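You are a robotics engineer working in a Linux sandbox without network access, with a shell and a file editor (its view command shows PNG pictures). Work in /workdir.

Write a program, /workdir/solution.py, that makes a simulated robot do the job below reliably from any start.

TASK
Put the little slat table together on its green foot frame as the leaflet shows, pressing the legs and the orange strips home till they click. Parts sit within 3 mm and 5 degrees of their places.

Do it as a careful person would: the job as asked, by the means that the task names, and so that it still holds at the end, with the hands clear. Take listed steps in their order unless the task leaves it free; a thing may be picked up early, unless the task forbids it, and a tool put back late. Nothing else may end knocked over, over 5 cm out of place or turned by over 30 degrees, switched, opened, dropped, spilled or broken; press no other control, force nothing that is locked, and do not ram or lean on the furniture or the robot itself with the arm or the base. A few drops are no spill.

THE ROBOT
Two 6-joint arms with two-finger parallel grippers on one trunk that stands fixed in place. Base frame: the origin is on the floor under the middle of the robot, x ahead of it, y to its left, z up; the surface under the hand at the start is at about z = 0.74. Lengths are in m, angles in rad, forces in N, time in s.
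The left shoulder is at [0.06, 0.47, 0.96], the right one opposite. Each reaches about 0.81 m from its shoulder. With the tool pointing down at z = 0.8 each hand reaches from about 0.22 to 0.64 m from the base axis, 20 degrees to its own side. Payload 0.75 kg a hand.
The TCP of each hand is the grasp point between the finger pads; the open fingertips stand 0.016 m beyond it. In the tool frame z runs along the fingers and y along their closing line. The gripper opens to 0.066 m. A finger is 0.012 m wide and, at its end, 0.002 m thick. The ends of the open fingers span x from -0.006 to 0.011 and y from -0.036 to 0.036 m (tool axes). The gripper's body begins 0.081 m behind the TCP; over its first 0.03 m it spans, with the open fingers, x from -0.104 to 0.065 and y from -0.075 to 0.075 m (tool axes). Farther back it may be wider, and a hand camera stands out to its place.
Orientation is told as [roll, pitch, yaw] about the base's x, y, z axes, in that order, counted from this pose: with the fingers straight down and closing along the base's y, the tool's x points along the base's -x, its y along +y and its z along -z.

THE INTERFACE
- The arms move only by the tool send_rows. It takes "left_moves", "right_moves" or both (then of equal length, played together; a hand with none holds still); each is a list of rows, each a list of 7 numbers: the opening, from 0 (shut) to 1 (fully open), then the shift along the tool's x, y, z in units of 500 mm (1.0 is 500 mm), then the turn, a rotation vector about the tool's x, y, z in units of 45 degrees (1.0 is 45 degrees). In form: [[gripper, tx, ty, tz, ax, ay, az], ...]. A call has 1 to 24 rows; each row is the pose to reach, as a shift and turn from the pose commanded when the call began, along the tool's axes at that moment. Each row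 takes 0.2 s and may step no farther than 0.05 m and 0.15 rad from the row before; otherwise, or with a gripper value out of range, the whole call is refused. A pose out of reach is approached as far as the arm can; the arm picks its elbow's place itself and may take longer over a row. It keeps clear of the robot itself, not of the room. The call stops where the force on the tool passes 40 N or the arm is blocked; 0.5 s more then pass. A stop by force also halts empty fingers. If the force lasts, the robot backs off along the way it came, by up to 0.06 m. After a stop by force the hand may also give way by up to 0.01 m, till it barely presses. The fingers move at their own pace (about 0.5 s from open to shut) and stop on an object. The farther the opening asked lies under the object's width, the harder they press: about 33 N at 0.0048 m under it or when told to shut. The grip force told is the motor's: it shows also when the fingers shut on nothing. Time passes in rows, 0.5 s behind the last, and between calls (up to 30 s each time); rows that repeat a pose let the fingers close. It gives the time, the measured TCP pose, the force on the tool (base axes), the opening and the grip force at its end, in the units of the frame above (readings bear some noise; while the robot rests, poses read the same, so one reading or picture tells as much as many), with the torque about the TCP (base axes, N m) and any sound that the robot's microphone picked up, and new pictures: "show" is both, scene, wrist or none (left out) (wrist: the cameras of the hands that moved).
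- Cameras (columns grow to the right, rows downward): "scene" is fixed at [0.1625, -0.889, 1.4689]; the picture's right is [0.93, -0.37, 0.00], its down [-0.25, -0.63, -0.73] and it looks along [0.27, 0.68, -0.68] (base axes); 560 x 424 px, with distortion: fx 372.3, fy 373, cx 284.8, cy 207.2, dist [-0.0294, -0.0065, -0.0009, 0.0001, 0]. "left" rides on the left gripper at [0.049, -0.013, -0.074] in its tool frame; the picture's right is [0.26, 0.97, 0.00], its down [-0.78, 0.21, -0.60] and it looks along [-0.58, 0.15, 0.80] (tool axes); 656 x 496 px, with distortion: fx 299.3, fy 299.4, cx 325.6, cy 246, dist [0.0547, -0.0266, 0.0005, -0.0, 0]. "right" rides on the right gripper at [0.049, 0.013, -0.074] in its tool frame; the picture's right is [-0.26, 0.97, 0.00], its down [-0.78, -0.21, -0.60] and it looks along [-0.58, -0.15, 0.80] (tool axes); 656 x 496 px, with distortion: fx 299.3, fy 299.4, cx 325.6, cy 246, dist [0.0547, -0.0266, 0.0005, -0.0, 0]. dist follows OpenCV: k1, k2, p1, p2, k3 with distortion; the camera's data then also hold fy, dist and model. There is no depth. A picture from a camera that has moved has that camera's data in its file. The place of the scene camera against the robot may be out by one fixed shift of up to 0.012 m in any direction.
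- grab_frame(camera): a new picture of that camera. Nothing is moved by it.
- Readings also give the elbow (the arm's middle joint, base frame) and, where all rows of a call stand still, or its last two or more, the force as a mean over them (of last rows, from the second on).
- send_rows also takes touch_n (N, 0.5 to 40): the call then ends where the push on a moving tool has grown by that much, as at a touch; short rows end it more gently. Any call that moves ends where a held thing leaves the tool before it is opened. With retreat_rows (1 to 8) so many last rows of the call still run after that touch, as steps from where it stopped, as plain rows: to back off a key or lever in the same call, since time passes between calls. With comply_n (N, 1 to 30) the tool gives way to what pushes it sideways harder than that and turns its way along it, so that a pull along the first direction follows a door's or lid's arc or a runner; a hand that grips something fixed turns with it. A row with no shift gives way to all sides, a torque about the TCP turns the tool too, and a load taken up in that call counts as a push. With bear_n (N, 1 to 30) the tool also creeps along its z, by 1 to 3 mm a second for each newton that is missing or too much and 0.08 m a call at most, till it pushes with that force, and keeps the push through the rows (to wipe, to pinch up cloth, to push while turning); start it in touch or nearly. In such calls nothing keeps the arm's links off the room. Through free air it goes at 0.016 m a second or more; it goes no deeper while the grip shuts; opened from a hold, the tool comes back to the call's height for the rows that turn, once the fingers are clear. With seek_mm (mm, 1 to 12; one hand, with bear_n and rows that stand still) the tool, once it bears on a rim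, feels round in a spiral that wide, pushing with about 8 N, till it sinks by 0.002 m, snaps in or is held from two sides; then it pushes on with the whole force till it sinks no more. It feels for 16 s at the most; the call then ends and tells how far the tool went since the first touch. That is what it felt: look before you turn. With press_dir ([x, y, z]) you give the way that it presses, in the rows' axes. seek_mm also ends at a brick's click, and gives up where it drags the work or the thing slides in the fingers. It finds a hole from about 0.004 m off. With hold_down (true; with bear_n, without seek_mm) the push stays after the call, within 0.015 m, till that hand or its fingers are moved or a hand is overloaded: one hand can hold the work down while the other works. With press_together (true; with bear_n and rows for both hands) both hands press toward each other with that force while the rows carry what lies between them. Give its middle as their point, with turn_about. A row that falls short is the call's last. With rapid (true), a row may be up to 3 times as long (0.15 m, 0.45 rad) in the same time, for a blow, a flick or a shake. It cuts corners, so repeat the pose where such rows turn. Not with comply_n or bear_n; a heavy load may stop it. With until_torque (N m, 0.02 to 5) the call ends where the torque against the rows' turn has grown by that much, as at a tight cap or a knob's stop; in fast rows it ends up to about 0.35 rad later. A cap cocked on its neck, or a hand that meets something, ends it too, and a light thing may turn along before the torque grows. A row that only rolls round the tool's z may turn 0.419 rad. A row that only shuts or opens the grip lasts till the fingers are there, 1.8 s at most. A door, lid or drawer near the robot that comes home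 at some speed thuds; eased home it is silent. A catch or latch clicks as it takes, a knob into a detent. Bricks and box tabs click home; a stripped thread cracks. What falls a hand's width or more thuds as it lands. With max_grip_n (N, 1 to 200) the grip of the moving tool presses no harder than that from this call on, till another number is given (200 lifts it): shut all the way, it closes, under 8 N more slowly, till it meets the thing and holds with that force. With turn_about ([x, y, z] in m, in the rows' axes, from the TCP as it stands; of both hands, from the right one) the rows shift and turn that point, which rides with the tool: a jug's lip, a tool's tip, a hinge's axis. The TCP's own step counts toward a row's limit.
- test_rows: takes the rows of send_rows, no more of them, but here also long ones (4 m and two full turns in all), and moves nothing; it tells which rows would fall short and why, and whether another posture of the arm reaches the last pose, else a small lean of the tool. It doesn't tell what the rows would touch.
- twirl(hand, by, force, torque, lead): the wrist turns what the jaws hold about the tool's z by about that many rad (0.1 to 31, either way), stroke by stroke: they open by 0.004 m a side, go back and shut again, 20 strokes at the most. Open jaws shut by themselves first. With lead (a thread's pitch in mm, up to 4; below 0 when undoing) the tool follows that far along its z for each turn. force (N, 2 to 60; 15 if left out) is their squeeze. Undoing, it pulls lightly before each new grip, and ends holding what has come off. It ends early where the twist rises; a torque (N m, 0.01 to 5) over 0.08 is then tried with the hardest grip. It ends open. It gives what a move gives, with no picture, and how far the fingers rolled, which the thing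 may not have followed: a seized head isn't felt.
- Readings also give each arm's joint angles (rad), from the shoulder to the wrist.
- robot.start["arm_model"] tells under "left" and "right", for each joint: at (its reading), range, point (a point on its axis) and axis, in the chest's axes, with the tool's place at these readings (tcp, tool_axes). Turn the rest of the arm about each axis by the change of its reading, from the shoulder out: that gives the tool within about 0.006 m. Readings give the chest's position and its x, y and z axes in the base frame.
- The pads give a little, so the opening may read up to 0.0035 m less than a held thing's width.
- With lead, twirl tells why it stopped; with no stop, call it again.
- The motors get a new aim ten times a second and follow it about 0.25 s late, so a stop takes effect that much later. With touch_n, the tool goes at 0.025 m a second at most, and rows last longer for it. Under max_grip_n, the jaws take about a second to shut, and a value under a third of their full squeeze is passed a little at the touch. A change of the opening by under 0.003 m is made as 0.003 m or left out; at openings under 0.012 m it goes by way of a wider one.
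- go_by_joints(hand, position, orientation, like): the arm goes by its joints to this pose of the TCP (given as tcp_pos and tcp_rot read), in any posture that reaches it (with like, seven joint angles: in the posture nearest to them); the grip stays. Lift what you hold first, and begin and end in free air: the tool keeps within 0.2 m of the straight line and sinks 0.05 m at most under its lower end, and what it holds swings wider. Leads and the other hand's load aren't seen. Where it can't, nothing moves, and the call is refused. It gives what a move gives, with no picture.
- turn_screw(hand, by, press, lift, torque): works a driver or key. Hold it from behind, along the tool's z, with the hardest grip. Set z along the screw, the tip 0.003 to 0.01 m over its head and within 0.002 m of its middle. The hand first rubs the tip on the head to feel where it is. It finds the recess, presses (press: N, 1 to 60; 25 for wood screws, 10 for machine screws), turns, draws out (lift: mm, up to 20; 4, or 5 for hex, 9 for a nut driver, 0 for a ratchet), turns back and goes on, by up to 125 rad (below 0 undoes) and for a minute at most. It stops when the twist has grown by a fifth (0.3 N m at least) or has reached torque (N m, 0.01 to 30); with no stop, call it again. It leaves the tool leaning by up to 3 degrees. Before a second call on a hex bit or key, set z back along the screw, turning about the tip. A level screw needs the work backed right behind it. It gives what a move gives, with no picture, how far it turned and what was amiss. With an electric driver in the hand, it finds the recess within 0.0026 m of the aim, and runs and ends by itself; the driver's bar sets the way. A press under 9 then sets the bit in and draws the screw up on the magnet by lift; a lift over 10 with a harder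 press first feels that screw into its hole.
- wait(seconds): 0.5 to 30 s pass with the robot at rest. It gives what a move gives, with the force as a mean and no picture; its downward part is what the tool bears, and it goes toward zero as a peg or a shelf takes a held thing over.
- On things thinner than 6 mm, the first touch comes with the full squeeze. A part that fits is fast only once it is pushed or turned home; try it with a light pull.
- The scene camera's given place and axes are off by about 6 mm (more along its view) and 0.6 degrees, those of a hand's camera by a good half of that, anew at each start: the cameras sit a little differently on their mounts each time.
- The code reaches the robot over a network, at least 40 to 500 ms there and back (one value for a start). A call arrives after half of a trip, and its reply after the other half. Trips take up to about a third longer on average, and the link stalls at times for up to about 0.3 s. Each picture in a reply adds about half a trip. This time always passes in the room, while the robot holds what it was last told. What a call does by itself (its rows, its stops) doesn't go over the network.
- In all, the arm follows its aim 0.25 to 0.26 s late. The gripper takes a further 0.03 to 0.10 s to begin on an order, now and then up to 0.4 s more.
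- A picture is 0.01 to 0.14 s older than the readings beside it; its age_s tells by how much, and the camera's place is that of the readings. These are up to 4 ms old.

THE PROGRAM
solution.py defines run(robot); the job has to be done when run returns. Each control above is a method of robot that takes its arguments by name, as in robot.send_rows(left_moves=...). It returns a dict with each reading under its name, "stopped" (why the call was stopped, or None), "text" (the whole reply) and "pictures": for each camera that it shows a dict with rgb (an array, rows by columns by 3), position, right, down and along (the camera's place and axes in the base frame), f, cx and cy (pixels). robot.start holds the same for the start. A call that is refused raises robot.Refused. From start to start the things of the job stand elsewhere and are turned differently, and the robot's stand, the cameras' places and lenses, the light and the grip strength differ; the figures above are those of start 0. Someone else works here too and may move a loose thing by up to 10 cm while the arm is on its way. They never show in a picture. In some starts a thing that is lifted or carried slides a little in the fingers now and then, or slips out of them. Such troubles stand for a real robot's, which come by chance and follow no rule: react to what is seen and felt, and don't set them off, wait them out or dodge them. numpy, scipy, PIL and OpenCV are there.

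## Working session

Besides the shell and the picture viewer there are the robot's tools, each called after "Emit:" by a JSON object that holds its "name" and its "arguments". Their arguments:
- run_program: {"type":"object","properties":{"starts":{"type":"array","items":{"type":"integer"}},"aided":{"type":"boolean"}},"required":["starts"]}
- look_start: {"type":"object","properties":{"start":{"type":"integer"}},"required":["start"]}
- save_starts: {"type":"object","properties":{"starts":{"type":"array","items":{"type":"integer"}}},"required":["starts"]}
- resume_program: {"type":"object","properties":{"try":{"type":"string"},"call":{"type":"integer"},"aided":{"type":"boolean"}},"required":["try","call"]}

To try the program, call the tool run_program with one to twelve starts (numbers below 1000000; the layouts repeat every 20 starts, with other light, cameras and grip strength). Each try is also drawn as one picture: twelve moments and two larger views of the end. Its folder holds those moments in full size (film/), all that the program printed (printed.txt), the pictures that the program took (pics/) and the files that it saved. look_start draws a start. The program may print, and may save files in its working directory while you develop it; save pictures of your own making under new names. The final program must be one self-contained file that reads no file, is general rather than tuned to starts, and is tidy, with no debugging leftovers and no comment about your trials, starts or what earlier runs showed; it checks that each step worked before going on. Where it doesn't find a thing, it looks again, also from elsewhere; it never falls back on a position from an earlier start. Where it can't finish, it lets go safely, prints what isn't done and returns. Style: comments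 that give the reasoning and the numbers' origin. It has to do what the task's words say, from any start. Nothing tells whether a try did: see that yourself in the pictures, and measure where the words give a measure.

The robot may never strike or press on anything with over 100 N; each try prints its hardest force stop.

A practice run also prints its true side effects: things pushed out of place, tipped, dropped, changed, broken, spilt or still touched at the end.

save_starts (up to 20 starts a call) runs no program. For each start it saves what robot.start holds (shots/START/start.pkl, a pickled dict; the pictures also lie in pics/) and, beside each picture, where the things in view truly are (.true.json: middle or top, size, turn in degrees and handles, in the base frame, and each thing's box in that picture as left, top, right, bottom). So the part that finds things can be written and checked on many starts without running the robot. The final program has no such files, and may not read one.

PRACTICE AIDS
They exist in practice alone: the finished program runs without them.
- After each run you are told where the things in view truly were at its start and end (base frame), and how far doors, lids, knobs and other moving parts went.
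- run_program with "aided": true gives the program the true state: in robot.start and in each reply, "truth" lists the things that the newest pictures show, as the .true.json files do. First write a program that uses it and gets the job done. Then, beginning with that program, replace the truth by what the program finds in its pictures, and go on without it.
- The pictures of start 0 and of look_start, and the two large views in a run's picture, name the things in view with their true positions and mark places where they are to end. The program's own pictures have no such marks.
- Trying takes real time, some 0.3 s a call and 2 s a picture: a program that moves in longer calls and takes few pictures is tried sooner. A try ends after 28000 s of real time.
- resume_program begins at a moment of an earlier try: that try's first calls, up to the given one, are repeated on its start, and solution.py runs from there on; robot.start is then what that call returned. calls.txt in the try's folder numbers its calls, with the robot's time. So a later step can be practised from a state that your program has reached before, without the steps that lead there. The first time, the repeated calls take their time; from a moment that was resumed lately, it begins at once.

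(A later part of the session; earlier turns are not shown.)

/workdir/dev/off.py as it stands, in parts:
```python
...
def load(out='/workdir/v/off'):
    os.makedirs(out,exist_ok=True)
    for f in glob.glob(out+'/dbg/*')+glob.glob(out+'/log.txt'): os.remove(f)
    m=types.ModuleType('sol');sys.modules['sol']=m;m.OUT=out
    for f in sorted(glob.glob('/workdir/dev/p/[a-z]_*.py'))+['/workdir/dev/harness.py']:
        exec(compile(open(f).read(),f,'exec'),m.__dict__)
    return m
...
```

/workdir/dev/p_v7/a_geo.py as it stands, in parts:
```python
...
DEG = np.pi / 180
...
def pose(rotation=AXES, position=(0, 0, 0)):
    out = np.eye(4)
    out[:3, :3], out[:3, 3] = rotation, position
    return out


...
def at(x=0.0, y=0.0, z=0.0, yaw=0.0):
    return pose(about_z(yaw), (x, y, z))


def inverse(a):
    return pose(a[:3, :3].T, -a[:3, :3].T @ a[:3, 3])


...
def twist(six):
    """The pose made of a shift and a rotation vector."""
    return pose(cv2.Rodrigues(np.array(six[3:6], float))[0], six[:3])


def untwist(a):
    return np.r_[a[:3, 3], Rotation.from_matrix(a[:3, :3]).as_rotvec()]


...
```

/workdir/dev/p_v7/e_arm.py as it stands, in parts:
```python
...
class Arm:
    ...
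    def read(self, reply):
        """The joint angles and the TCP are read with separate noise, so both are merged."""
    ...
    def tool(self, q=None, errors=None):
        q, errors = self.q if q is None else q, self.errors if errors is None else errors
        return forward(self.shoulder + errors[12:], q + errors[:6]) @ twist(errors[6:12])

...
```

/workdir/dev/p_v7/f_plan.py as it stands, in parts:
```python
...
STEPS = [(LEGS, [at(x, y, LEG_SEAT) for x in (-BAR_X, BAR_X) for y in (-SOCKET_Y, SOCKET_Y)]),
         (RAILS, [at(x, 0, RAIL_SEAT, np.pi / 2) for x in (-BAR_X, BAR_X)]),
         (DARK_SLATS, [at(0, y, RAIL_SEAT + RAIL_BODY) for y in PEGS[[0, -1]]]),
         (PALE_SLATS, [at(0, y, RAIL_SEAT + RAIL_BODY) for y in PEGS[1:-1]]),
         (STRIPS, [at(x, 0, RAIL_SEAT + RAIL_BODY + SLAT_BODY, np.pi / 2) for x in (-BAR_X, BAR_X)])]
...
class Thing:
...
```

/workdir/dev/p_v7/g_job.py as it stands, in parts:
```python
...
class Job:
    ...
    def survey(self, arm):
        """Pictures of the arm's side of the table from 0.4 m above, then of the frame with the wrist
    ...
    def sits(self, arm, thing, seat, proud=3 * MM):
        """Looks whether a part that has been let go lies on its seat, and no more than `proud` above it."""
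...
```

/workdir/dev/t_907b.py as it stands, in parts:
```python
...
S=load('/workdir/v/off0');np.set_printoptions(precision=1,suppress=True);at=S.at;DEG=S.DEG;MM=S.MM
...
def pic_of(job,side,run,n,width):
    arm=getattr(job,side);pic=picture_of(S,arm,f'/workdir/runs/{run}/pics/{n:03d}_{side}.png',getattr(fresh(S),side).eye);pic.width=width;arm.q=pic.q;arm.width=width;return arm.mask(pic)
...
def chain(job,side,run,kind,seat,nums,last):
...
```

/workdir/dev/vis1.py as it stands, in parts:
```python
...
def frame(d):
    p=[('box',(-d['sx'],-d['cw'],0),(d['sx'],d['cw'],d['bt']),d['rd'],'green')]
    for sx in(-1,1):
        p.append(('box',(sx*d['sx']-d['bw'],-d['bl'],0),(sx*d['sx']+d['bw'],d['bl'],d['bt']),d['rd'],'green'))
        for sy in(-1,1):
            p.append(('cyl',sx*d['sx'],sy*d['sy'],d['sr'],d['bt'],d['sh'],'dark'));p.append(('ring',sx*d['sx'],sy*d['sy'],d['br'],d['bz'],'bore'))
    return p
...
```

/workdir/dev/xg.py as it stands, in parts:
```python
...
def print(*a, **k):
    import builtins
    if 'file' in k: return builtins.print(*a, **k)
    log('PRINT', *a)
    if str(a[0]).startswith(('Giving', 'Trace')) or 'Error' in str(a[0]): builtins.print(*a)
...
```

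```bash
cd /workdir; cat > dev/t_907c.py <<'E'
from t_907b import *
def groups(job,run,side,F):
    out=[];cur=[]
    for f in sorted(glob.glob(f'/workdir/runs/{run}/pics/*_{side}.png'))[9:]:
        p=np.array(json.load(open(f[:-4]+'.json'))['position']);n=int(os.path.basename(f)[:3])
        if p[2]>0.92 and p[2]<1.02 and np.linalg.norm(p[:2]-F[:2,3])<0.22: cur.append(n)
        elif cur: out.append(cur);cur=[]
    return out+[cur]*bool(cur)
if __name__=='__main__':
    run='046_start907';job,pics=survey(S,run);job.sightings=[];arm=job.left
    F=at(.38,-.106,S.TABLE,-60*DEG)
    G=groups(job,run,'left',F);print(G)
    job.frame.place=F;job.built=[(k,s) for k,ss in S.STEPS[:2] for s in ss]
    todo=[(k,s) for k,ss in S.STEPS[2:4] for s in sorted(ss,key=lambda s:-np.linalg.norm((F@s)[:3,3]-arm.shoulder))]
    G=[g for g in G if len(g)>=4][:6];G[-1]=[n for n in G[-1] if n<=520]
    for g,(k,s) in zip(G,todo):
        S.log('=====',k.name,s[1,3]);m=2 if g[-1]==520 else 1
        chain(job,'left',run,k,s,g[:-m],g[-m:]);job.built.append((k,s))
    print(''.join(l for l in open('/workdir/v/off0/log.txt') if 'in hand' not in l and not(l.startswith('#1 --') and 'frame' not in l)))
E
cd dev; python t_907c.py
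```

```text
[[324, 327, 338, 342], [355, 362, 375, 379], [396, 398, 403, 408], [419, 424, 430, 434], [445, 448, 454, 458], [470, 477, 490, 493, 495, 501, 504, 508, 520, 522, 524, 527, 540], [545, 547, 550]]
#1 ===== dark slat -0.085 
#1 table 389 [65.3 67.  78.2 50.9] [ 6.2 -1.2  2.5  1.   2.7 -3.1] [002]
#1    holes [-0.8 21.3 21.2 -0.8 22.4 23.4] frame [  382.1  -112.    742.5     2.3     2.  -1050.3] 
#1 table 341 [77.5 76.5 71.7 84.2] [ 0.5 -0.3  0.1 -3.3  0.1  0.4] [004]
#1    holes [-0.2  0.1  1.8 -0.2 -0.9  0.5] frame [  382.1  -112.5   742.7    -0.6     3.8 -1050. ] 
#1 table 344 [75.6 79.4 64.9 82.4] [ 0.  -0.3 -0.2 -1.3  0.5 -0.5] [006]
#1    holes [ 1.  -0.2 -6.8  1.   0.2 -7.9] frame [  381.8  -112.7   742.4    -1.5     4.9 -1050.4] 
#1 table 491 [85.8 91.8 75.6 90. ] [ 0.2  0.3  0.1  0.9 -0.4 -1.5] [007]
#1 sits dark slat 157 [59.4 86.8 32.   0. ] [-0.2 -0.2 -0.1 -0.2  0.1 -0.2] [008]
#1 -- 342 True frame [  382.2  -112.7   742.5    -0.9     4.  -1052. ] 
#1 ===== dark slat 0.085 
#1 table 124 [84.7 83.3 86.   0. ] [-0.9  0.7  1.6  4.9  1.2  1.6] [010]
#1    holes [  0.5 -22.8  23.6   0.5 -23.8  25.4] frame [  382.3  -111.6   741.6     5.1    -1.5 -1050.4] 
#1 table 133 [65.1 85.3 80.  18.2] [-0.4 -0.   0.2 -2.7  2.2  3.1] [012]
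#1    holes [ 0.4 -0.   2.9  0.4 -0.5  5.5] frame [  382.2  -111.3   741.8     3.8     2.  -1047.3] 
#1 table 194 [66.6 65.3 82.5 52. ] [-0.3 -0.4  0.4 -3.1 -1.   1.9] [014]
#1    holes [ -0.6  -0.8 -12.4  -0.6  -1.2 -13.3] frame [  381.7  -111.3   742.2     0.5     2.6 -1045.4] 
#1 table 274 [77.4 62.5 79.8 89.7] [-0.2 -0.3 -0.2 -3.2  1.1 -2.7] [015]
#1 sits dark slat 163 [71.2 82.5 60.   0. ] [-0.7 -0.8  0.  -0.7 -0.7  0.1] [016]
#1 -- 379 True frame [  381.3  -111.3   742.1    -1.8     5.3 -1048.1] 
#1 ===== pale slat -0.051000000000000004 
#1 table 391 [70.8 67.8 71.2 73.3] [ 1.1  0.6  2.4 -2.7 -0.3  2.6] [018]
#1    holes [-0.7 20.5 20.  -0.7 21.1 19.8] frame [  382.4  -111.9   742.4    -2.5     1.1 -1045.5] 
#1 table 415 [68.  52.7 75.5 75.9] [-0.2 -0.7 -0.  -0.7  0.8 -1.2] [020]
#1    holes [-0.1  0.3  3.1 -0.1  0.4  2.6] frame [  381.6  -112.1   742.3    -2.7     2.2 -1046.7] 
#1 table 421 [70.  53.1 66.8 90. ] [ 0.1  0.3 -0.  -0.1  1.1 -1.8] [022]
#1    holes [ 1.1 -0.2 -5.7  1.1  0.3 -6.3] frame [  381.9  -112.    742.3    -2.3     3.3 -1048.5] 
#1 table 713 [75.4 70.8 69.4 86.2] [ 0.1 -0.7  0.2  3.2  0.3  2.8] [023]
#1 sits pale slat 161 [70.3 90.5 50.   0. ] [0.4 0.8 0.4 0.4 0.9 0.5] [024]
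#1 -- 408 True frame [  381.4  -112.5   742.5     0.8     1.9 -1045.7] 
#1 ===== pale slat 0.051000000000000004 
#1 table 372 [64.6 70.4 64.  58.3] [-0.3  0.1  1.8 -4.2  0.3  0.5] [026]
#1    holes [  0.7 -22.9  21.9   0.7 -24.   22.2] frame [  381.3  -112.2   741.8    -3.6     2.4 -1045.3] 
#1 table 238 [63.8 56.5 71.2  0. ] [-0.6 -0.  -0.1  2.7  2.6  2.1] [028]
#1    holes [ 0.6  0.1  3.2  0.6 -0.2  3.3] frame [  381.   -111.7   741.7     0.2     3.3 -1043.1] 
#1 table 313 [74.7 78.5 71.   0. ] [ 0.5  0.3  0.4  2.   1.  -0.8] [030]
#1    holes [ -0.9  -0.3  -8.6  -0.9   0.2 -12.8] frame [  381.5  -111.9   742.1     2.5     3.2 -1043.9] 
#1 table 493 [58.6 60.1 71.1 16.7] [-0.4  0.8  0.3 -5.2  0.3 -1. ] [031]
#1 sits pale slat 215 [80.5 96.9 64.   0. ] [-1.  -0.1  0.2 -1.  -0.9  0.4] [032]
#1 -- 434 True frame [  381.9  -111.1   742.4    -2.1     6.2 -1044.9] 
#1 ===== pale slat -0.017 
#1 table 448 [64.5 66.9 63.2 62.5] [-0.2  0.3  2.1 -2.6  4.6 -1.2] [034]
#1    holes [ 0.8 21.8 17.4  0.8 23.5 16.9] frame [  382.1  -110.8   742.1     0.      5.5 -1046.1] 
#1 table 506 [51.1 60.7 65.4 27.3] [ 0.3 -0.4  0.3 -0.2 -0.2 -1.1] [036]
#1    holes [0.3 0.6 4.  0.3 0.4 4.2] frame [  381.9  -111.3   742.4    -0.3     5.5 -1047.3] 
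#1 table 491 [70.1 64.4 64.  82. ] [ 0.2 -0.1  0.1  0.1 -0.5 -2.5] [038]
#1    holes [-0.5  0.3 -5.2 -0.5  0.8 -6.9] frame [  382.   -111.6   742.5    -0.4     4.9 -1049.8] 
#1 table 812 [75.3 72.7 65.1 88. ] [-0.   0.1 -0.3 -1.9 -0.8  1.3] [039]
#1 sits pale slat 156 [78.6 90.4 66.7  0. ] [-0.8  0.  -0.1 -0.8  0.4 -0. ] [040]
#1 -- 458 True frame [  382.1  -111.5   742.3    -2.5     5.2 -1048.5] 
#1 ===== pale slat 0.017 
#1 table 528 [55.2 68.9 52.5 44.1] [-0.   0.3  2.2 -0.3  4.7 -1. ] [042]
#1    holes [ -3.7 -25.3   9.8  -3.7 -23.9   6.5] frame [  382.3  -111.3   742.2     2.2     4.4 -1049.5] 
#1 table 482 [56.9 63.6 50.3  0. ] [ 0.3  0.2  0.  -0.2 -0.8  0.7] [044]
#1    holes [ 1.  -0.5  3.9  1.  -0.4  5. ] frame [  382.7  -111.5   742.2     1.6     3.8 -1048.8] 
#1 table 504 [55.5 63.5 47.5  0. ] [-0.   0.2  0.2  3.5  0.9 -1.1] [046]
#1    holes [ 1.4 -0.1 -4.3  1.3 -0.1 -1. ] frame [  382.8  -111.3   742.4     5.2     2.7 -1049.9] 
#1 table 512 [69.  73.7 64.2  0. ] [ 0.1  0.  -0.3 -1.  -1.2  0.7] [048]
#1    holes [ 0.7  0.1 -6.8  0.6 -0.1 -2.3] frame [  382.8  -111.4   742.1     3.7     2.2 -1049.2] 
#1 table 472 [58.4 68.8 48.   0. ] [ 0.5  0.4  0.6  1.9  0.8 -4.8] [050]
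#1    holes [ 0.5 -0.1  4.3  0.5 -0.1  4.4] frame [  383.4  -111.7   742.7     5.7     1.9 -1054. ] 
#1 table 505 [57.5 64.6 50.3  0. ] [ 0.1 -0.6 -0.1  0.1  0.5 -0. ] [052]
#1    holes [ 0.9  0.2 -4.6  0.9 -0.  -1.8] frame [  383.   -112.    742.6     6.1     2.3 -1054. ] 
#1 table 552 [54.5 70.9 56.9 22.2] [ 0.2  0.3 -0.2 -0.4 -2.3  2.8] [054]
#1    holes [ -1.   -0.2 -13.1  -1.   -0.6 -13.1] frame [  383.3  -112.1   742.4     4.5     0.4 -1051.2] 
#1 table 813 [57.2 79.  51.6 25. ] [-0.5  0.1  1.6  0.1  0.3 -0.7] [055]
#1 sits pale slat 179 [86.4 88.4 84.4  0. ] [-0.7 -0.1 -0.4 -0.7 -0.4  0.2] [056]
#1 -- 508 True frame [  383.1  -111.6   743.9     4.8     0.6 -1052. ] 
#1 table 795 [56.5 75.3 45.5 33.3] [-1.3 -0.2 -1.2 -0.8  3.1  0.3] [057]
#1 sits pale slat 179 [86.1 87.7 84.4  0. ] [-0.7 -0.2 -0.5 -0.7 -0.4  0.1] [058]
#1 -- 520 True frame [  382.3  -110.5   742.8     5.7     3.9 -1051.7] 
```

```bash
cd /workdir; sed -n '/def picture/,/def mask/p' dev/p/e_arm.py; cat > dev/t_907d.py <<'E'
from t_907b import *
run='046_start907';job,pics=survey(S,run);arm=job.left
rng=np.random.default_rng(0)
seats=S.STEPS[3][1];seat=seats[2];job.built=[(k,s) for k,ss in S.STEPS[:4] for s in ss if s is not seat]
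pic=pic_of(job,'left',run,508,.05);arm.grip=lambda *a:None;arm.picture=lambda:pic
F=S.twist(np.array([383.3,-112.1,742.4,4.5,0.4,-1051.2])/1000)
for k in range(14):
    d=rng.normal(size=6)*[2e-3,1e-3,2e-3,.006,.006,.005];job.frame.place=F@S.twist(d)
    th=S.Thing(S.PALE_SLATS,job.frame.place@seat)
    S.log('==',d*1000,job.sits(arm,th,seat@at(yaw=np.pi*(k%2))))
print(open('/workdir/v/off0/log.txt').read())
E
cd dev; python t_907d.py | cut -c1-130
```

```text
    def picture(self):
        reply = self.robot.grab_frame(camera=self.side)
        self.read({**self.reply, "heard": None, **reply})
        picture = Picture(reply["pictures"][self.side])
        picture.arm, picture.q, picture.width = self, self.q, self.width
        return self.mask(picture)

    def mask(self, picture):
#1 table 813 [57.4 79.7 51.2 25. ] [-0.8  0.2  0.3 -0.4  3.4 -2.5] [001]
#1 sits pale slat 179 [86.4 88.4 84.4  0. ] [-0.6 -0.1 -0.4 -0.6 -0.4  0.2] [002]
#1 == [ 0.3 -0.1  1.3  0.6 -3.2  1.8] True 
#1 table 810 [54.  76.4 46.1 25. ] [-3.6 -1.2  3.2  4.8  2.4 -2.5] [003]
#1 sits pale slat 179 [86.4 88.4 84.4  0. ] [ 0.   0.3 -0.2  0.   0.3 -0.4] [004]
#1 == [ 2.6  0.9 -1.4 -7.6 -3.7  0.2] True 
#1 table 795 [46.2 71.5 31.4 25. ] [ 2.3 -0.   4.6  2.5 -1.5 -1.5] [005]
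#1 sits pale slat 179 [86.8 89.1 84.4  0. ] [ 1.7 -0.3 -0.4  1.7 -0.1 -0.8] [006]
#1 == [-4.7 -0.2 -2.5 -4.4 -3.3 -1.6] True 
#1 table 814 [58.1 79.  51.6 33.3] [-1.4 -0.7  1.7 -5.9  4.4 -2.1] [007]
#1 sits pale slat 179 [86.4 88.4 84.4  0. ] [ 0.7  0.4  0.3  0.7  0.1 -0.4] [008]
#1 == [ 0.8  1.  -0.3  8.2 -4.   1.8] True 
#1 table 816 [58.8 73.6 52.3 44.4] [-2.1 -0.1  2.9  4.1  1.4 -2.7] [009]
#1 sits pale slat 179 [86.4 88.4 84.4  0. ] [-0.8 -0.3 -0.1 -0.8 -0.4  0.2] [010]
#1 == [ 1.8  0.1 -1.5 -5.5 -2.7  1.1] True 
#1 table 809 [55.3 78.3 45.1 33.3] [ 0.8  0.3  2.  -2.9 -1.8 -3.6] [011]
#1 sits pale slat 179 [86.4 88.4 84.4  0. ] [-0.   0.3 -0.1 -0.   0.2 -0.5] [012]
#1 == [-2.  -0.2 -0.3  3.2  1.3  1.8] True 
#1 table 812 [54.  78.3 44.1 25. ] [ 0.1  0.3  0.2 -8.3  7.2 -9.6] [013]
#1 sits pale slat 179 [86.4 88.4 84.4  0. ] [ 0.  -0.2 -0.6  0.  -0.3 -0.1] [014]
#1 == [-1.3 -0.1  1.6  9.  -7.6  7.6] True 
#1 table 807 [54.2 77.3 45.8 25. ] [ -3.9  -0.8   1.2   1.1  -8.7 -11.8] [015]
#1 sits pale slat 179 [86.4 88.4 84.4  0. ] [ 0.   0.3 -0.1  0.   0.2 -0.6] [016]
#1 == [ 2.7  0.8  0.5 -1.9  8.7  9.8] True 
#1 table 810 [54.  76.9 45.7 25. ] [-4.7 -1.6  1.1  4.3 -1.1 -5.5] [017]
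#1 sits pale slat 179 [86.4 88.4 84.4  0. ] [-0.  -0.3 -0.5 -0.  -0.3 -0.2] [018]
#1 == [ 3.6  1.3  0.7 -7.2 -0.   3.3] True 
#1 table 807 [54.1 77.8 45.  25. ] [ 1.4 -0.3  0.9 -4.4  6.6  1.1] [019]
#1 sits pale slat 179 [86.4 88.4 84.4  0. ] [-0.   0.3 -0.1 -0.   0.2 -0.5] [020]
#1 == [-2.6  0.4  0.9  4.2 -7.1 -3.3] True 
#1 table 806 [55.1 74.9 46.4 28.6] [-0.3  0.7 -1.4 -1.7 -1.2 -0.4] [021]
#1 sits pale slat 179 [86.4 88.4 84.4  0. ] [-0.2 -0.2 -0.9 -0.2 -0.3 -0.2] [022]
#1 == [-0.9 -1.2  3.5 -3.   2.  -1.3] True 
#1 table 809 [54.4 75.5 44.1 28.6] [-4.2 -1.8  0.6  8.5 -1.7 -5.9] [023]
#1 sits pale slat 179 [86.4 88.4 84.4  0. ] [ 0.   0.3 -0.3  0.   0.3 -0.5] [024]
#1 == [  3.2   1.3   1.3 -13.2   0.3   3.4] True 
#1 table 812 [52.9 76.1 45.7 14.3] [-2.4  0.3 -1.8  4.4  3.3 -6.4] [025]
#1 sits pale slat 179 [86.4 88.4 84.4  0. ] [-0.7 -0.2 -0.5 -0.7 -0.3 -0.1] [026]
#1 == [ 2.  -0.6  3.6 -7.9 -4.   4.7] True 
#1 table 807 [54.2 77.1 45.8 25. ] [-1.2 -2.1  1.4  2.1  1.5  3.2] [027]
#1 sits pale slat 179 [86.4 88.4 84.4  0. ] [ 0.   0.3 -0.2  0.   0.3 -0.5] [028]
#1 == [ 0.1  2.   0.4 -3.8 -2.3 -5.5] True 
```

```bash
cd /workdir; cmp runs/046_start907/solution.py dev/final_v7.py && echo same; cat dev/final.py; sed -n '/def sits/,/def mount/p' dev/final_v7.py; cat runs/046_start907/pics/508_left.json | head -50 | tr -d ' \n'; echo; cat runs/046_start907/printed.txt
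```

```text
same
# builds the final file: the parts without their log and checkpoint lines
import glob,re,sys
src=open('/workdir/dev/head.txt').read()+''.join(open(f).read() for f in sorted(glob.glob('/workdir/dev/p/[a-z]_*.py')))
src=''.join(l for l in src.splitlines(True) if not re.match(r'\s*(log|checkpoint)\(',l))
open(sys.argv[1] if len(sys.argv)>1 else '/workdir/solution.py','w').write(src);compile(src,'s','exec')
    def sits(self, arm, thing, seat, proud=3 * MM):
        """Looks whether a part that has been let go lies on its seat, and no more than `proud` above it."""
        arm.grip(thing.kind.width + 0.02)
        picture = arm.picture()
        self.look_at_base(picture, self.frame, self.assembly(), thing.kind, thing.place, (4, 12), JUST_SEEN * 1.5)
        camera, kind, place = arm.camera(picture), thing.kind, self.frame.place @ seat
        fit = fit_bar(picture, kind.model, inverse(camera) @ place, LET_GO, (3, 8, 24),
                      moved(self.assembly(), inverse(seat)))
        thing.place = camera @ fit.pose
        off = carry(inverse(place) @ thing.place, kind.holes) - kind.holes
        return fit.share() > 0.4 and (np.abs(off) < [3 * MM, 3 * MM, proud]).all()

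    def bring_home(self, arm, thing, seat):
        """Lets go of an engaged part and sees to it that it is right down."""
        if thing.kind is LEGS:
            with suppress(Trouble):  # however the push ends, the leg stands in its socket
                self.drive_leg_home(arm, thing, seat)
            self.release(arm, thing, 0.07)
            return arm.snapped
        self.release(arm, thing, 0.035)
        thing.place = self.frame.place @ seat
        height = thing.kind.height
        if thing.kind is STRIPS:
            if not self.sits(arm, thing, seat, 8 * MM):
                return False
            for x in (0, -0.034, 0.034):
                if not arm.snapped:
                    self.press_on(arm, carry(self.frame.place @ seat, (x, 0, height)), (5, 10, 14, 18, 22, 26, 30))
            return arm.snapped
        if self.sits(arm, thing, seat):
            return True
        # A part that sticks askew on its pegs is helped down at its higher end.
        looking_from = arm.tool()
        points = carry(thing.place, [(x, 0, height) for x in (-0.034, 0.034)])
        self.press_on(arm, points[points[:, 2].argmax()], (3, 6))
        arm.glide(looking_from)
        return self.sits(arm, thing, seat)

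    def mount(self, kind, seat):
{"position":[0.319,-0.0049,0.9825],"right":[0.705,0.7049,0.078],"down":[0.5078,-0.5785,0.6383],"along":[0.4951,-0.4105,-0.7658],"f":299.3,"cx":325.6,"cy":246.0,"fy":299.4,"dist":[0.0547,-0.0266,0.0005,-0.0,0],"model":"radial","age_s":0.051}
Fitting a pale slat: it is not right down on its seat.
Fitting a pale slat: the fingers did not close on the pale slat.
Moving the pale slat: the pale slat is not where it was.
Giving up: the pale slat is nowhere to be seen. Not fitted: 1 x pale slat, 2 x strip.
```

```bash
cd /workdir; cat > dev/t_907e.py <<'E'
from t_907b import *
run='046_start907';job,pics=survey(S,run);arm=job.left
print(arm.errors*1000)
job.sightings=[]
seats=S.STEPS[3][1];seat=seats[2]
F=S.twist(np.array([383.3,-112.1,742.4,4.5,0.4,-1051.2])/1000)
for n in (445,448,454,458,470,477,490,493,495,501,504,508,520,522,524,527,540):
    pic=pic_of(job,'left',run,n,.05);T=S.inverse(F@(seat if n>460 else seats[1]))@arm.tool(pic.q)@at(*S.PAD)
    print(n,T[:3,3]*1000,S.untwist(S.pose(T[:3,:3]@S.FINGERS_DOWN))[3:]/DEG,np.round(pic.q,3)*1000)
E
cd dev; python t_907e.py | cut -c1-150; grep -n "JOINT_LOW\s*=\|JOINT_HIGH\s*=\|JOINT_LOW," p/e_arm.py
```

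```text
[ 20.1  -5.7   0.7 -87.    1.2  13.4  -0.2   0.5  -0.3  -1.5   0.5   0.1   5.1   0.7   0.5]
445 [-68.5  22.2  32.6] [  0.1 -14.7   1. ] [-1090.   752.   955.    99.  1185.   -53.]
448 [-68.8   0.4  19.8] [  0.2 -14.9   0.4] [-1131.   760.   984.   111.  1144.   -85.]
454 [-69.3   0.1  10.4] [  0.3 -14.2   0.4] [-1131.   776.   984.   111.  1141.   -87.]
458 [-70.5  -1.4  43.7] [ -0.3 -14.    0.7] [-1130.   753.   914.   100.  1237.   -87.]
470 [-71.9 -25.2  24.6] [-0.1 -3.6  0.3] [-1110.  1000.   492.    90.  1593.   -58.]
477 [-67.1  -0.3  19. ] [-0.2 -5.1  0. ] [-1067.   983.   545.    85.  1531.    -9.]
490 [-66.8  -0.2  11.5] [-0.1 -4.7 -0.1] [-1067.   998.   541.    88.  1527.    -8.]
493 [-67.6   0.1   8.5] [-0.1 -4.3 -0.1] [-1067.  1002.   543.    88.  1527.    -7.]
495 [-67.1   0.4  19.7] [-0.  -2.9 -0.3] [-1066.  1097.   318.    88.  1682.    -3.]
501 [-66.6   0.2  11.3] [ 0.1 -2.8 -0.3] [-1068.  1090.   359.    90.  1649.    -5.]
504 [-68.6  -0.2   1.9] [-0.1 -1.9 -0.1] [-1067.  1097.   376.    88.  1641.    -7.]
508 [-75.2   0.6  39.5] [ 0.1 -2.2 -0.2] [-1067.  1054.   335.    91.  1720.    -5.]
520 [-76.2  -0.1  32.8] [ 0.2 -1.7 -0.3] [-1069.  1045.   376.    92.  1696.    -4.]
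522 [-66.8  -0.1  43. ] [  0.4 -13.2  -0.1] [-1070.   782.   860.    95.  1276.   -11.]
524 [-67.7  -1.   25.4] [  0.6 -15.4  -0. ] [-1073.   748.   987.   101.  1143.   -18.]
527 [-68.6  -1.1   9.4] [  0.5 -15.2   0.3] [-1072.   761.  1019.    99.  1103.   -23.]
540 [-81.3   0.6  67.3] [ 0.1 -8.7  0.6] [-1067.   791.   753.    91.  1452.   -20.]
6:JOINT_LOW = np.array([-2.6, -1.5, 0.36, -2.6, 0.25, -2.98])
7:JOINT_HIGH = np.array([2.6, 1.17, 2.75, 2.6, 2.12, 2.98])
121:        return np.minimum(q - JOINT_LOW, JOINT_HIGH - q).min(-1)
```

```bash
cd /workdir; sed -n 1,128p dev/p/e_arm.py
```

```text
# ---------------------------------------------------------------- the arms
# Link lengths and joint ranges are those of the robot's arm model; the ranges keep a little spare.

UPPER_ARM = np.array([0.05955, 0, 0.3])
FOREARM, HAND = 0.3, 0.1997
JOINT_LOW = np.array([-2.6, -1.5, 0.36, -2.6, 0.25, -2.98])
JOINT_HIGH = np.array([2.6, 1.17, 2.75, 2.6, 2.12, 2.98])
OPENING = 0.066
CRUISE = 0.94  # with the TCP this high, a carried part clears all that stands on the table by 2 cm
FINGERS_DOWN = np.diag([-1.0, 1.0, -1.0])

# Measured by moving each joint to and fro in small steps, and by pressing on the table:
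PLAY = np.array([5.5, 13.5, 8, 3.5, 2.5, 6.5]) * 1e-3  # half the band in which friction holds a joint, rad
SAG = np.array([0, 18, 7, 0, 1.5, 0]) * 1e-3           # middle of that band (reading less command), rad
SCATTER = np.array([1.3, 2.5, 4.0]) * 1e-3             # how unevenly the three big joints step, rad
STIFFNESS = np.array([150, 270, 200, 40, 60, 8.0])     # N m per rad

# How well a pose is to be met (m and rad, along the goal's axes).
ROUGHLY = np.array([3 * MM, 2 * MM, 3 * MM, 0.02, 0.02, 0.015])
CLOSELY = np.array([2 * MM, 1 * MM, 0.7 * MM, 0.008, 0.006, 0.008])

# The finger's outline as the hand's camera sees it: x, y (outward from its pad) and z in the tool
# frame, mm. Each edge is start, end and the direction out of the finger.
FINGER_EDGES = np.array([[[7.0, 0, 16.2], [0.0, 0, 16.2], [0, 0, 1]],
                         [[-2.1, 0.2, 14.4], [-16.4, 4.1, -25.4], [-1, 0, 0]],
                         [[8.7, 3.4, 14.0], [15.3, 17.0, -18.2], [1, 1, 0.5]]]) * MM
FINGER_BODIES = [np.array(corners) * MM for corners in (
    [[8.3, 0, 16.2], [8.3, 2.5, 16.2], [-1.5, 0, 16.2], [-1.5, 2.5, 16.2],
     [21, 7, -45], [21, 29, -45], [-27, 7, -55], [-27, 30, -55]],
    [[x, y, z] for x, z in ((17, -27), (26, -38), (29, -46), (29, -56), (10, -56)) for y in (5.5, 27)],
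    [[x, y, z] for x in (-30, 25) for y in (6, 30) for z in (-50, -80)])]
PAD = np.array([3.4, 0, 16.2]) * MM  # middle of the fingertips' end, tool frame


def forward(shoulder, q):
    upper = about_z(q[0]) @ about_y(q[1])
    fore = upper @ about_y(q[2])
    tool = fore @ about_z(q[3]) @ about_y(q[4]) @ about_z(q[5])
    return pose(tool, shoulder + upper @ UPPER_ARM + FOREARM * fore[:, 2] + HAND * tool[:, 2])


def backward(shoulder, tools):
    """Joint angles (elbow up) for one tool pose or an array of them. Beyond reach, the elbow's
    angle runs on below its range."""
    wrist = tools[..., :3, 3] - HAND * tools[..., :3, 2] - shoulder
    x, y, z = np.moveaxis(wrist, -1, 0)
    upper, crank = np.linalg.norm(UPPER_ARM), np.arctan2(UPPER_ARM[0], UPPER_ARM[2])
    cosine = (x * x + y * y + z * z - upper ** 2 - FOREARM ** 2) / (2 * upper * FOREARM)
    bend = np.arccos(np.clip(cosine, -1, 1))
    turn = np.arctan2(y, x)
    lean = np.arctan2(np.hypot(x, y), z) - np.arctan2(FOREARM * np.sin(bend), upper + FOREARM * np.cos(bend)) - crank
    slope = lean + bend + crank
    fore = Rotation.from_euler("ZY", np.stack([turn, slope], -1).reshape(-1, 2)).as_matrix()
    hand = np.swapaxes(fore.reshape(tools.shape[:-2] + (3, 3)), -1, -2) @ tools[..., :3, :3]
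    return np.stack([turn, lean, bend + crank - np.maximum(cosine - 1, 0), np.arctan2(hand[..., 1, 2], hand[..., 0, 2]),
                     np.arccos(np.clip(hand[..., 2, 2], -1, 1)), np.arctan2(hand[..., 2, 1], -hand[..., 2, 0])], -1)


def jacobian(function, q):
    here = function(q)
    return np.stack([gap(here, function(q + 1e-6 * unit)) / 1e-6 for unit in np.eye(len(q))], 1)


def tool_at(position, yaw=0.0, tilt=0.0):
    """Fingers down and closing across the heading `yaw`, then swung forward by `tilt`."""
    return pose(about_z(yaw) @ about_y(-tilt) @ FINGERS_DOWN, position)


def between(a, b, share):
    step = gap(a, b) * share
    return pose(twist(step)[:3, :3] @ a[:3, :3], a[:3, 3] + step[:3])


class Arm:
    """One arm with its camera. Poses given to it and by it are true ones, unless they are called aims."""

    def __init__(self, robot, side):
        self.robot, self.side = robot, side
        self.sign = 1 if side == "left" else -1
        self.shoulder = np.array([0.06, 0.47 * self.sign, 0.96])
        # What the readings get wrong: six joint zeros, a twist of the tool, the shoulder's place.
        self.errors = np.zeros(15)
        # The hand's camera in the tool frame, from the robot's data sheet till the fingers tell better.
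        s = self.sign
        axes = np.array([[0.2562 * s, 0.9666, 0], [-0.7758, 0.2056 * s, -0.5966], [-0.5767, 0.1528 * s, 0.8025]])
        self.eye = pose(Rotation.from_matrix(axes.T).as_matrix(), (0.0487, -0.0128 * s, -0.0738))
        self.sag, self.band = SAG.copy(), PLAY.copy()
        self.opening, self.snapped = OPENING, False
        self.read(robot.start)
        self.aim, self.aim_known = forward(self.shoulder, self.q - self.sag), False

    # -- what the arm knows of itself

    def read(self, reply):
        """The joint angles and the TCP are read with separate noise, so both are merged."""
        def reading(name):
            return np.array(reply[f"{self.side}_{name}"])

        self.reply = reply
        for sound in re.findall("snap|click|pop", str(reply.get("heard"))):
            self.snapped = sound != "pop"  # a catch pops when it lets go again
        q = reading("joint angles")[[0, 1, 3, 4, 5, 6]] * [-self.sign, 1, 1, -self.sign, 1, -self.sign]
        tcp = pose(Rotation.from_euler("xyz", reading("tcp_rot")).as_matrix() @ FINGERS_DOWN, reading("tcp_pos"))
        weights = np.array([3.5] * 3 + [1] * 3)  # noise: 0.16 mm and 0.55 mrad, against 0.55 mrad a joint
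        slopes = jacobian(lambda a: forward(self.shoulder, a), q) * weights[:, None]
        miss = gap(forward(self.shoulder, q), tcp) * weights
        self.q = q + np.linalg.solve(slopes.T @ slopes + np.eye(6), slopes.T @ miss)
        self.width = float(reading("gripper_width"))
        self.force = np.array(reply.get(f"{self.side}_mean force", reading("ft_force")))

    def tool(self, q=None, errors=None):
        q, errors = self.q if q is None else q, self.errors if errors is None else errors
        return forward(self.shoulder + errors[12:], q + errors[:6]) @ twist(errors[6:12])

    def joints_for(self, tools):
        return backward(self.shoulder + self.errors[12:], tools @ inverse(twist(self.errors[6:12]))) - self.errors[:6]

    def spare(self, tools):
        """How far, in rad, the tightest joint is from the end of its range."""
        q = self.joints_for(tools)
        return np.minimum(q - JOINT_LOW, JOINT_HIGH - q).min(-1)

    # -- seeing

    def picture(self):
        reply = self.robot.grab_frame(camera=self.side)
        self.read({**self.reply, "heard": None, **reply})
        picture = Picture(reply["pictures"][self.side])
```

```bash
cd /workdir; ls; ls dev dev/p; wc -l solution.py dev/p/*; cmp solution.py dev/final_v7.py && echo same
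```

```text
__pycache__
dev
pics
runs
shots
solution.py
start0
v
dev:
a2.py
a2b.py
a3.py
a4.py
a5.py
a6.py
case.txt
crop.py
dbg.py
dims.py
e1.py
e2.py
e3.py
e4.py
e5.py
e6.py
e7.py
ed.py
ev.py
final.py
final_v1.py
final_v2.py
final_v3.py
final_v4.py
final_v5.py
final_v6.py
final_v7.py
fing.pkl
fing.py
fing2.py
fing3.py
harness.py
head.txt
k1.py
k2.py
kin0.py
lay.py
lean.py
lib0.py
mc.py
mc2.py
mc3.py
mk.sh
mm.py
mont.py
off.py
offpics.py
p
p_old1
p_old2
p_old3
p_old4
p_old5
p_old6
p_v4
p_v7
plan.sh
plot.py
pm.py
stats.py
t_615.py
t_715.py
t_809.py
t_907.py
t_907b.py
t_907c.py
t_907d.py
t_907e.py
t_again.py
t_bar.py
t_bar2.py
t_bar3.py
t_bar4.py
t_bar5.py
t_bar6.py
t_bar7.py
t_bar8.py
t_cue.py
t_cue2.py
t_cue3.py
t_dims.py
t_dims2.py
t_drive.py
t_ends.py
t_ends0.py
t_exp.py
t_eye.py
t_frame.py
t_gain.py
t_gain0.py
t_joint.py
t_kin.py
t_kin2.py
t_kit.py
t_lean.py
t_leg.py
t_move.py
t_multi.py
t_plan.py
t_search.py
t_share.py
t_sits.py
t_states.py
t_strip.py
t_strip0.py
t_survey.py
tr.sh
vis0.py
vis1.py
x1.py
x2.py
x3.py
x4.py
x5.py
x6.py
xa.py
xb.py
xc.py
xd.py
xe.py
xf.py
xg.py
xh.py

dev/p:
a_geo.py
b_shapes.py
c_vision.py
d_parts.py
e_arm.py
f_plan.py
g_job.py
h_run.py
  1883 solution.py
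    91 dev/p/a_geo.py
   147 dev/p/b_shapes.py
   310 dev/p/c_vision.py
    39 dev/p/d_parts.py
   359 dev/p/e_arm.py
   290 dev/p/f_plan.py
   651 dev/p/g_job.py
    12 dev/p/h_run.py
  3782 total
same
```

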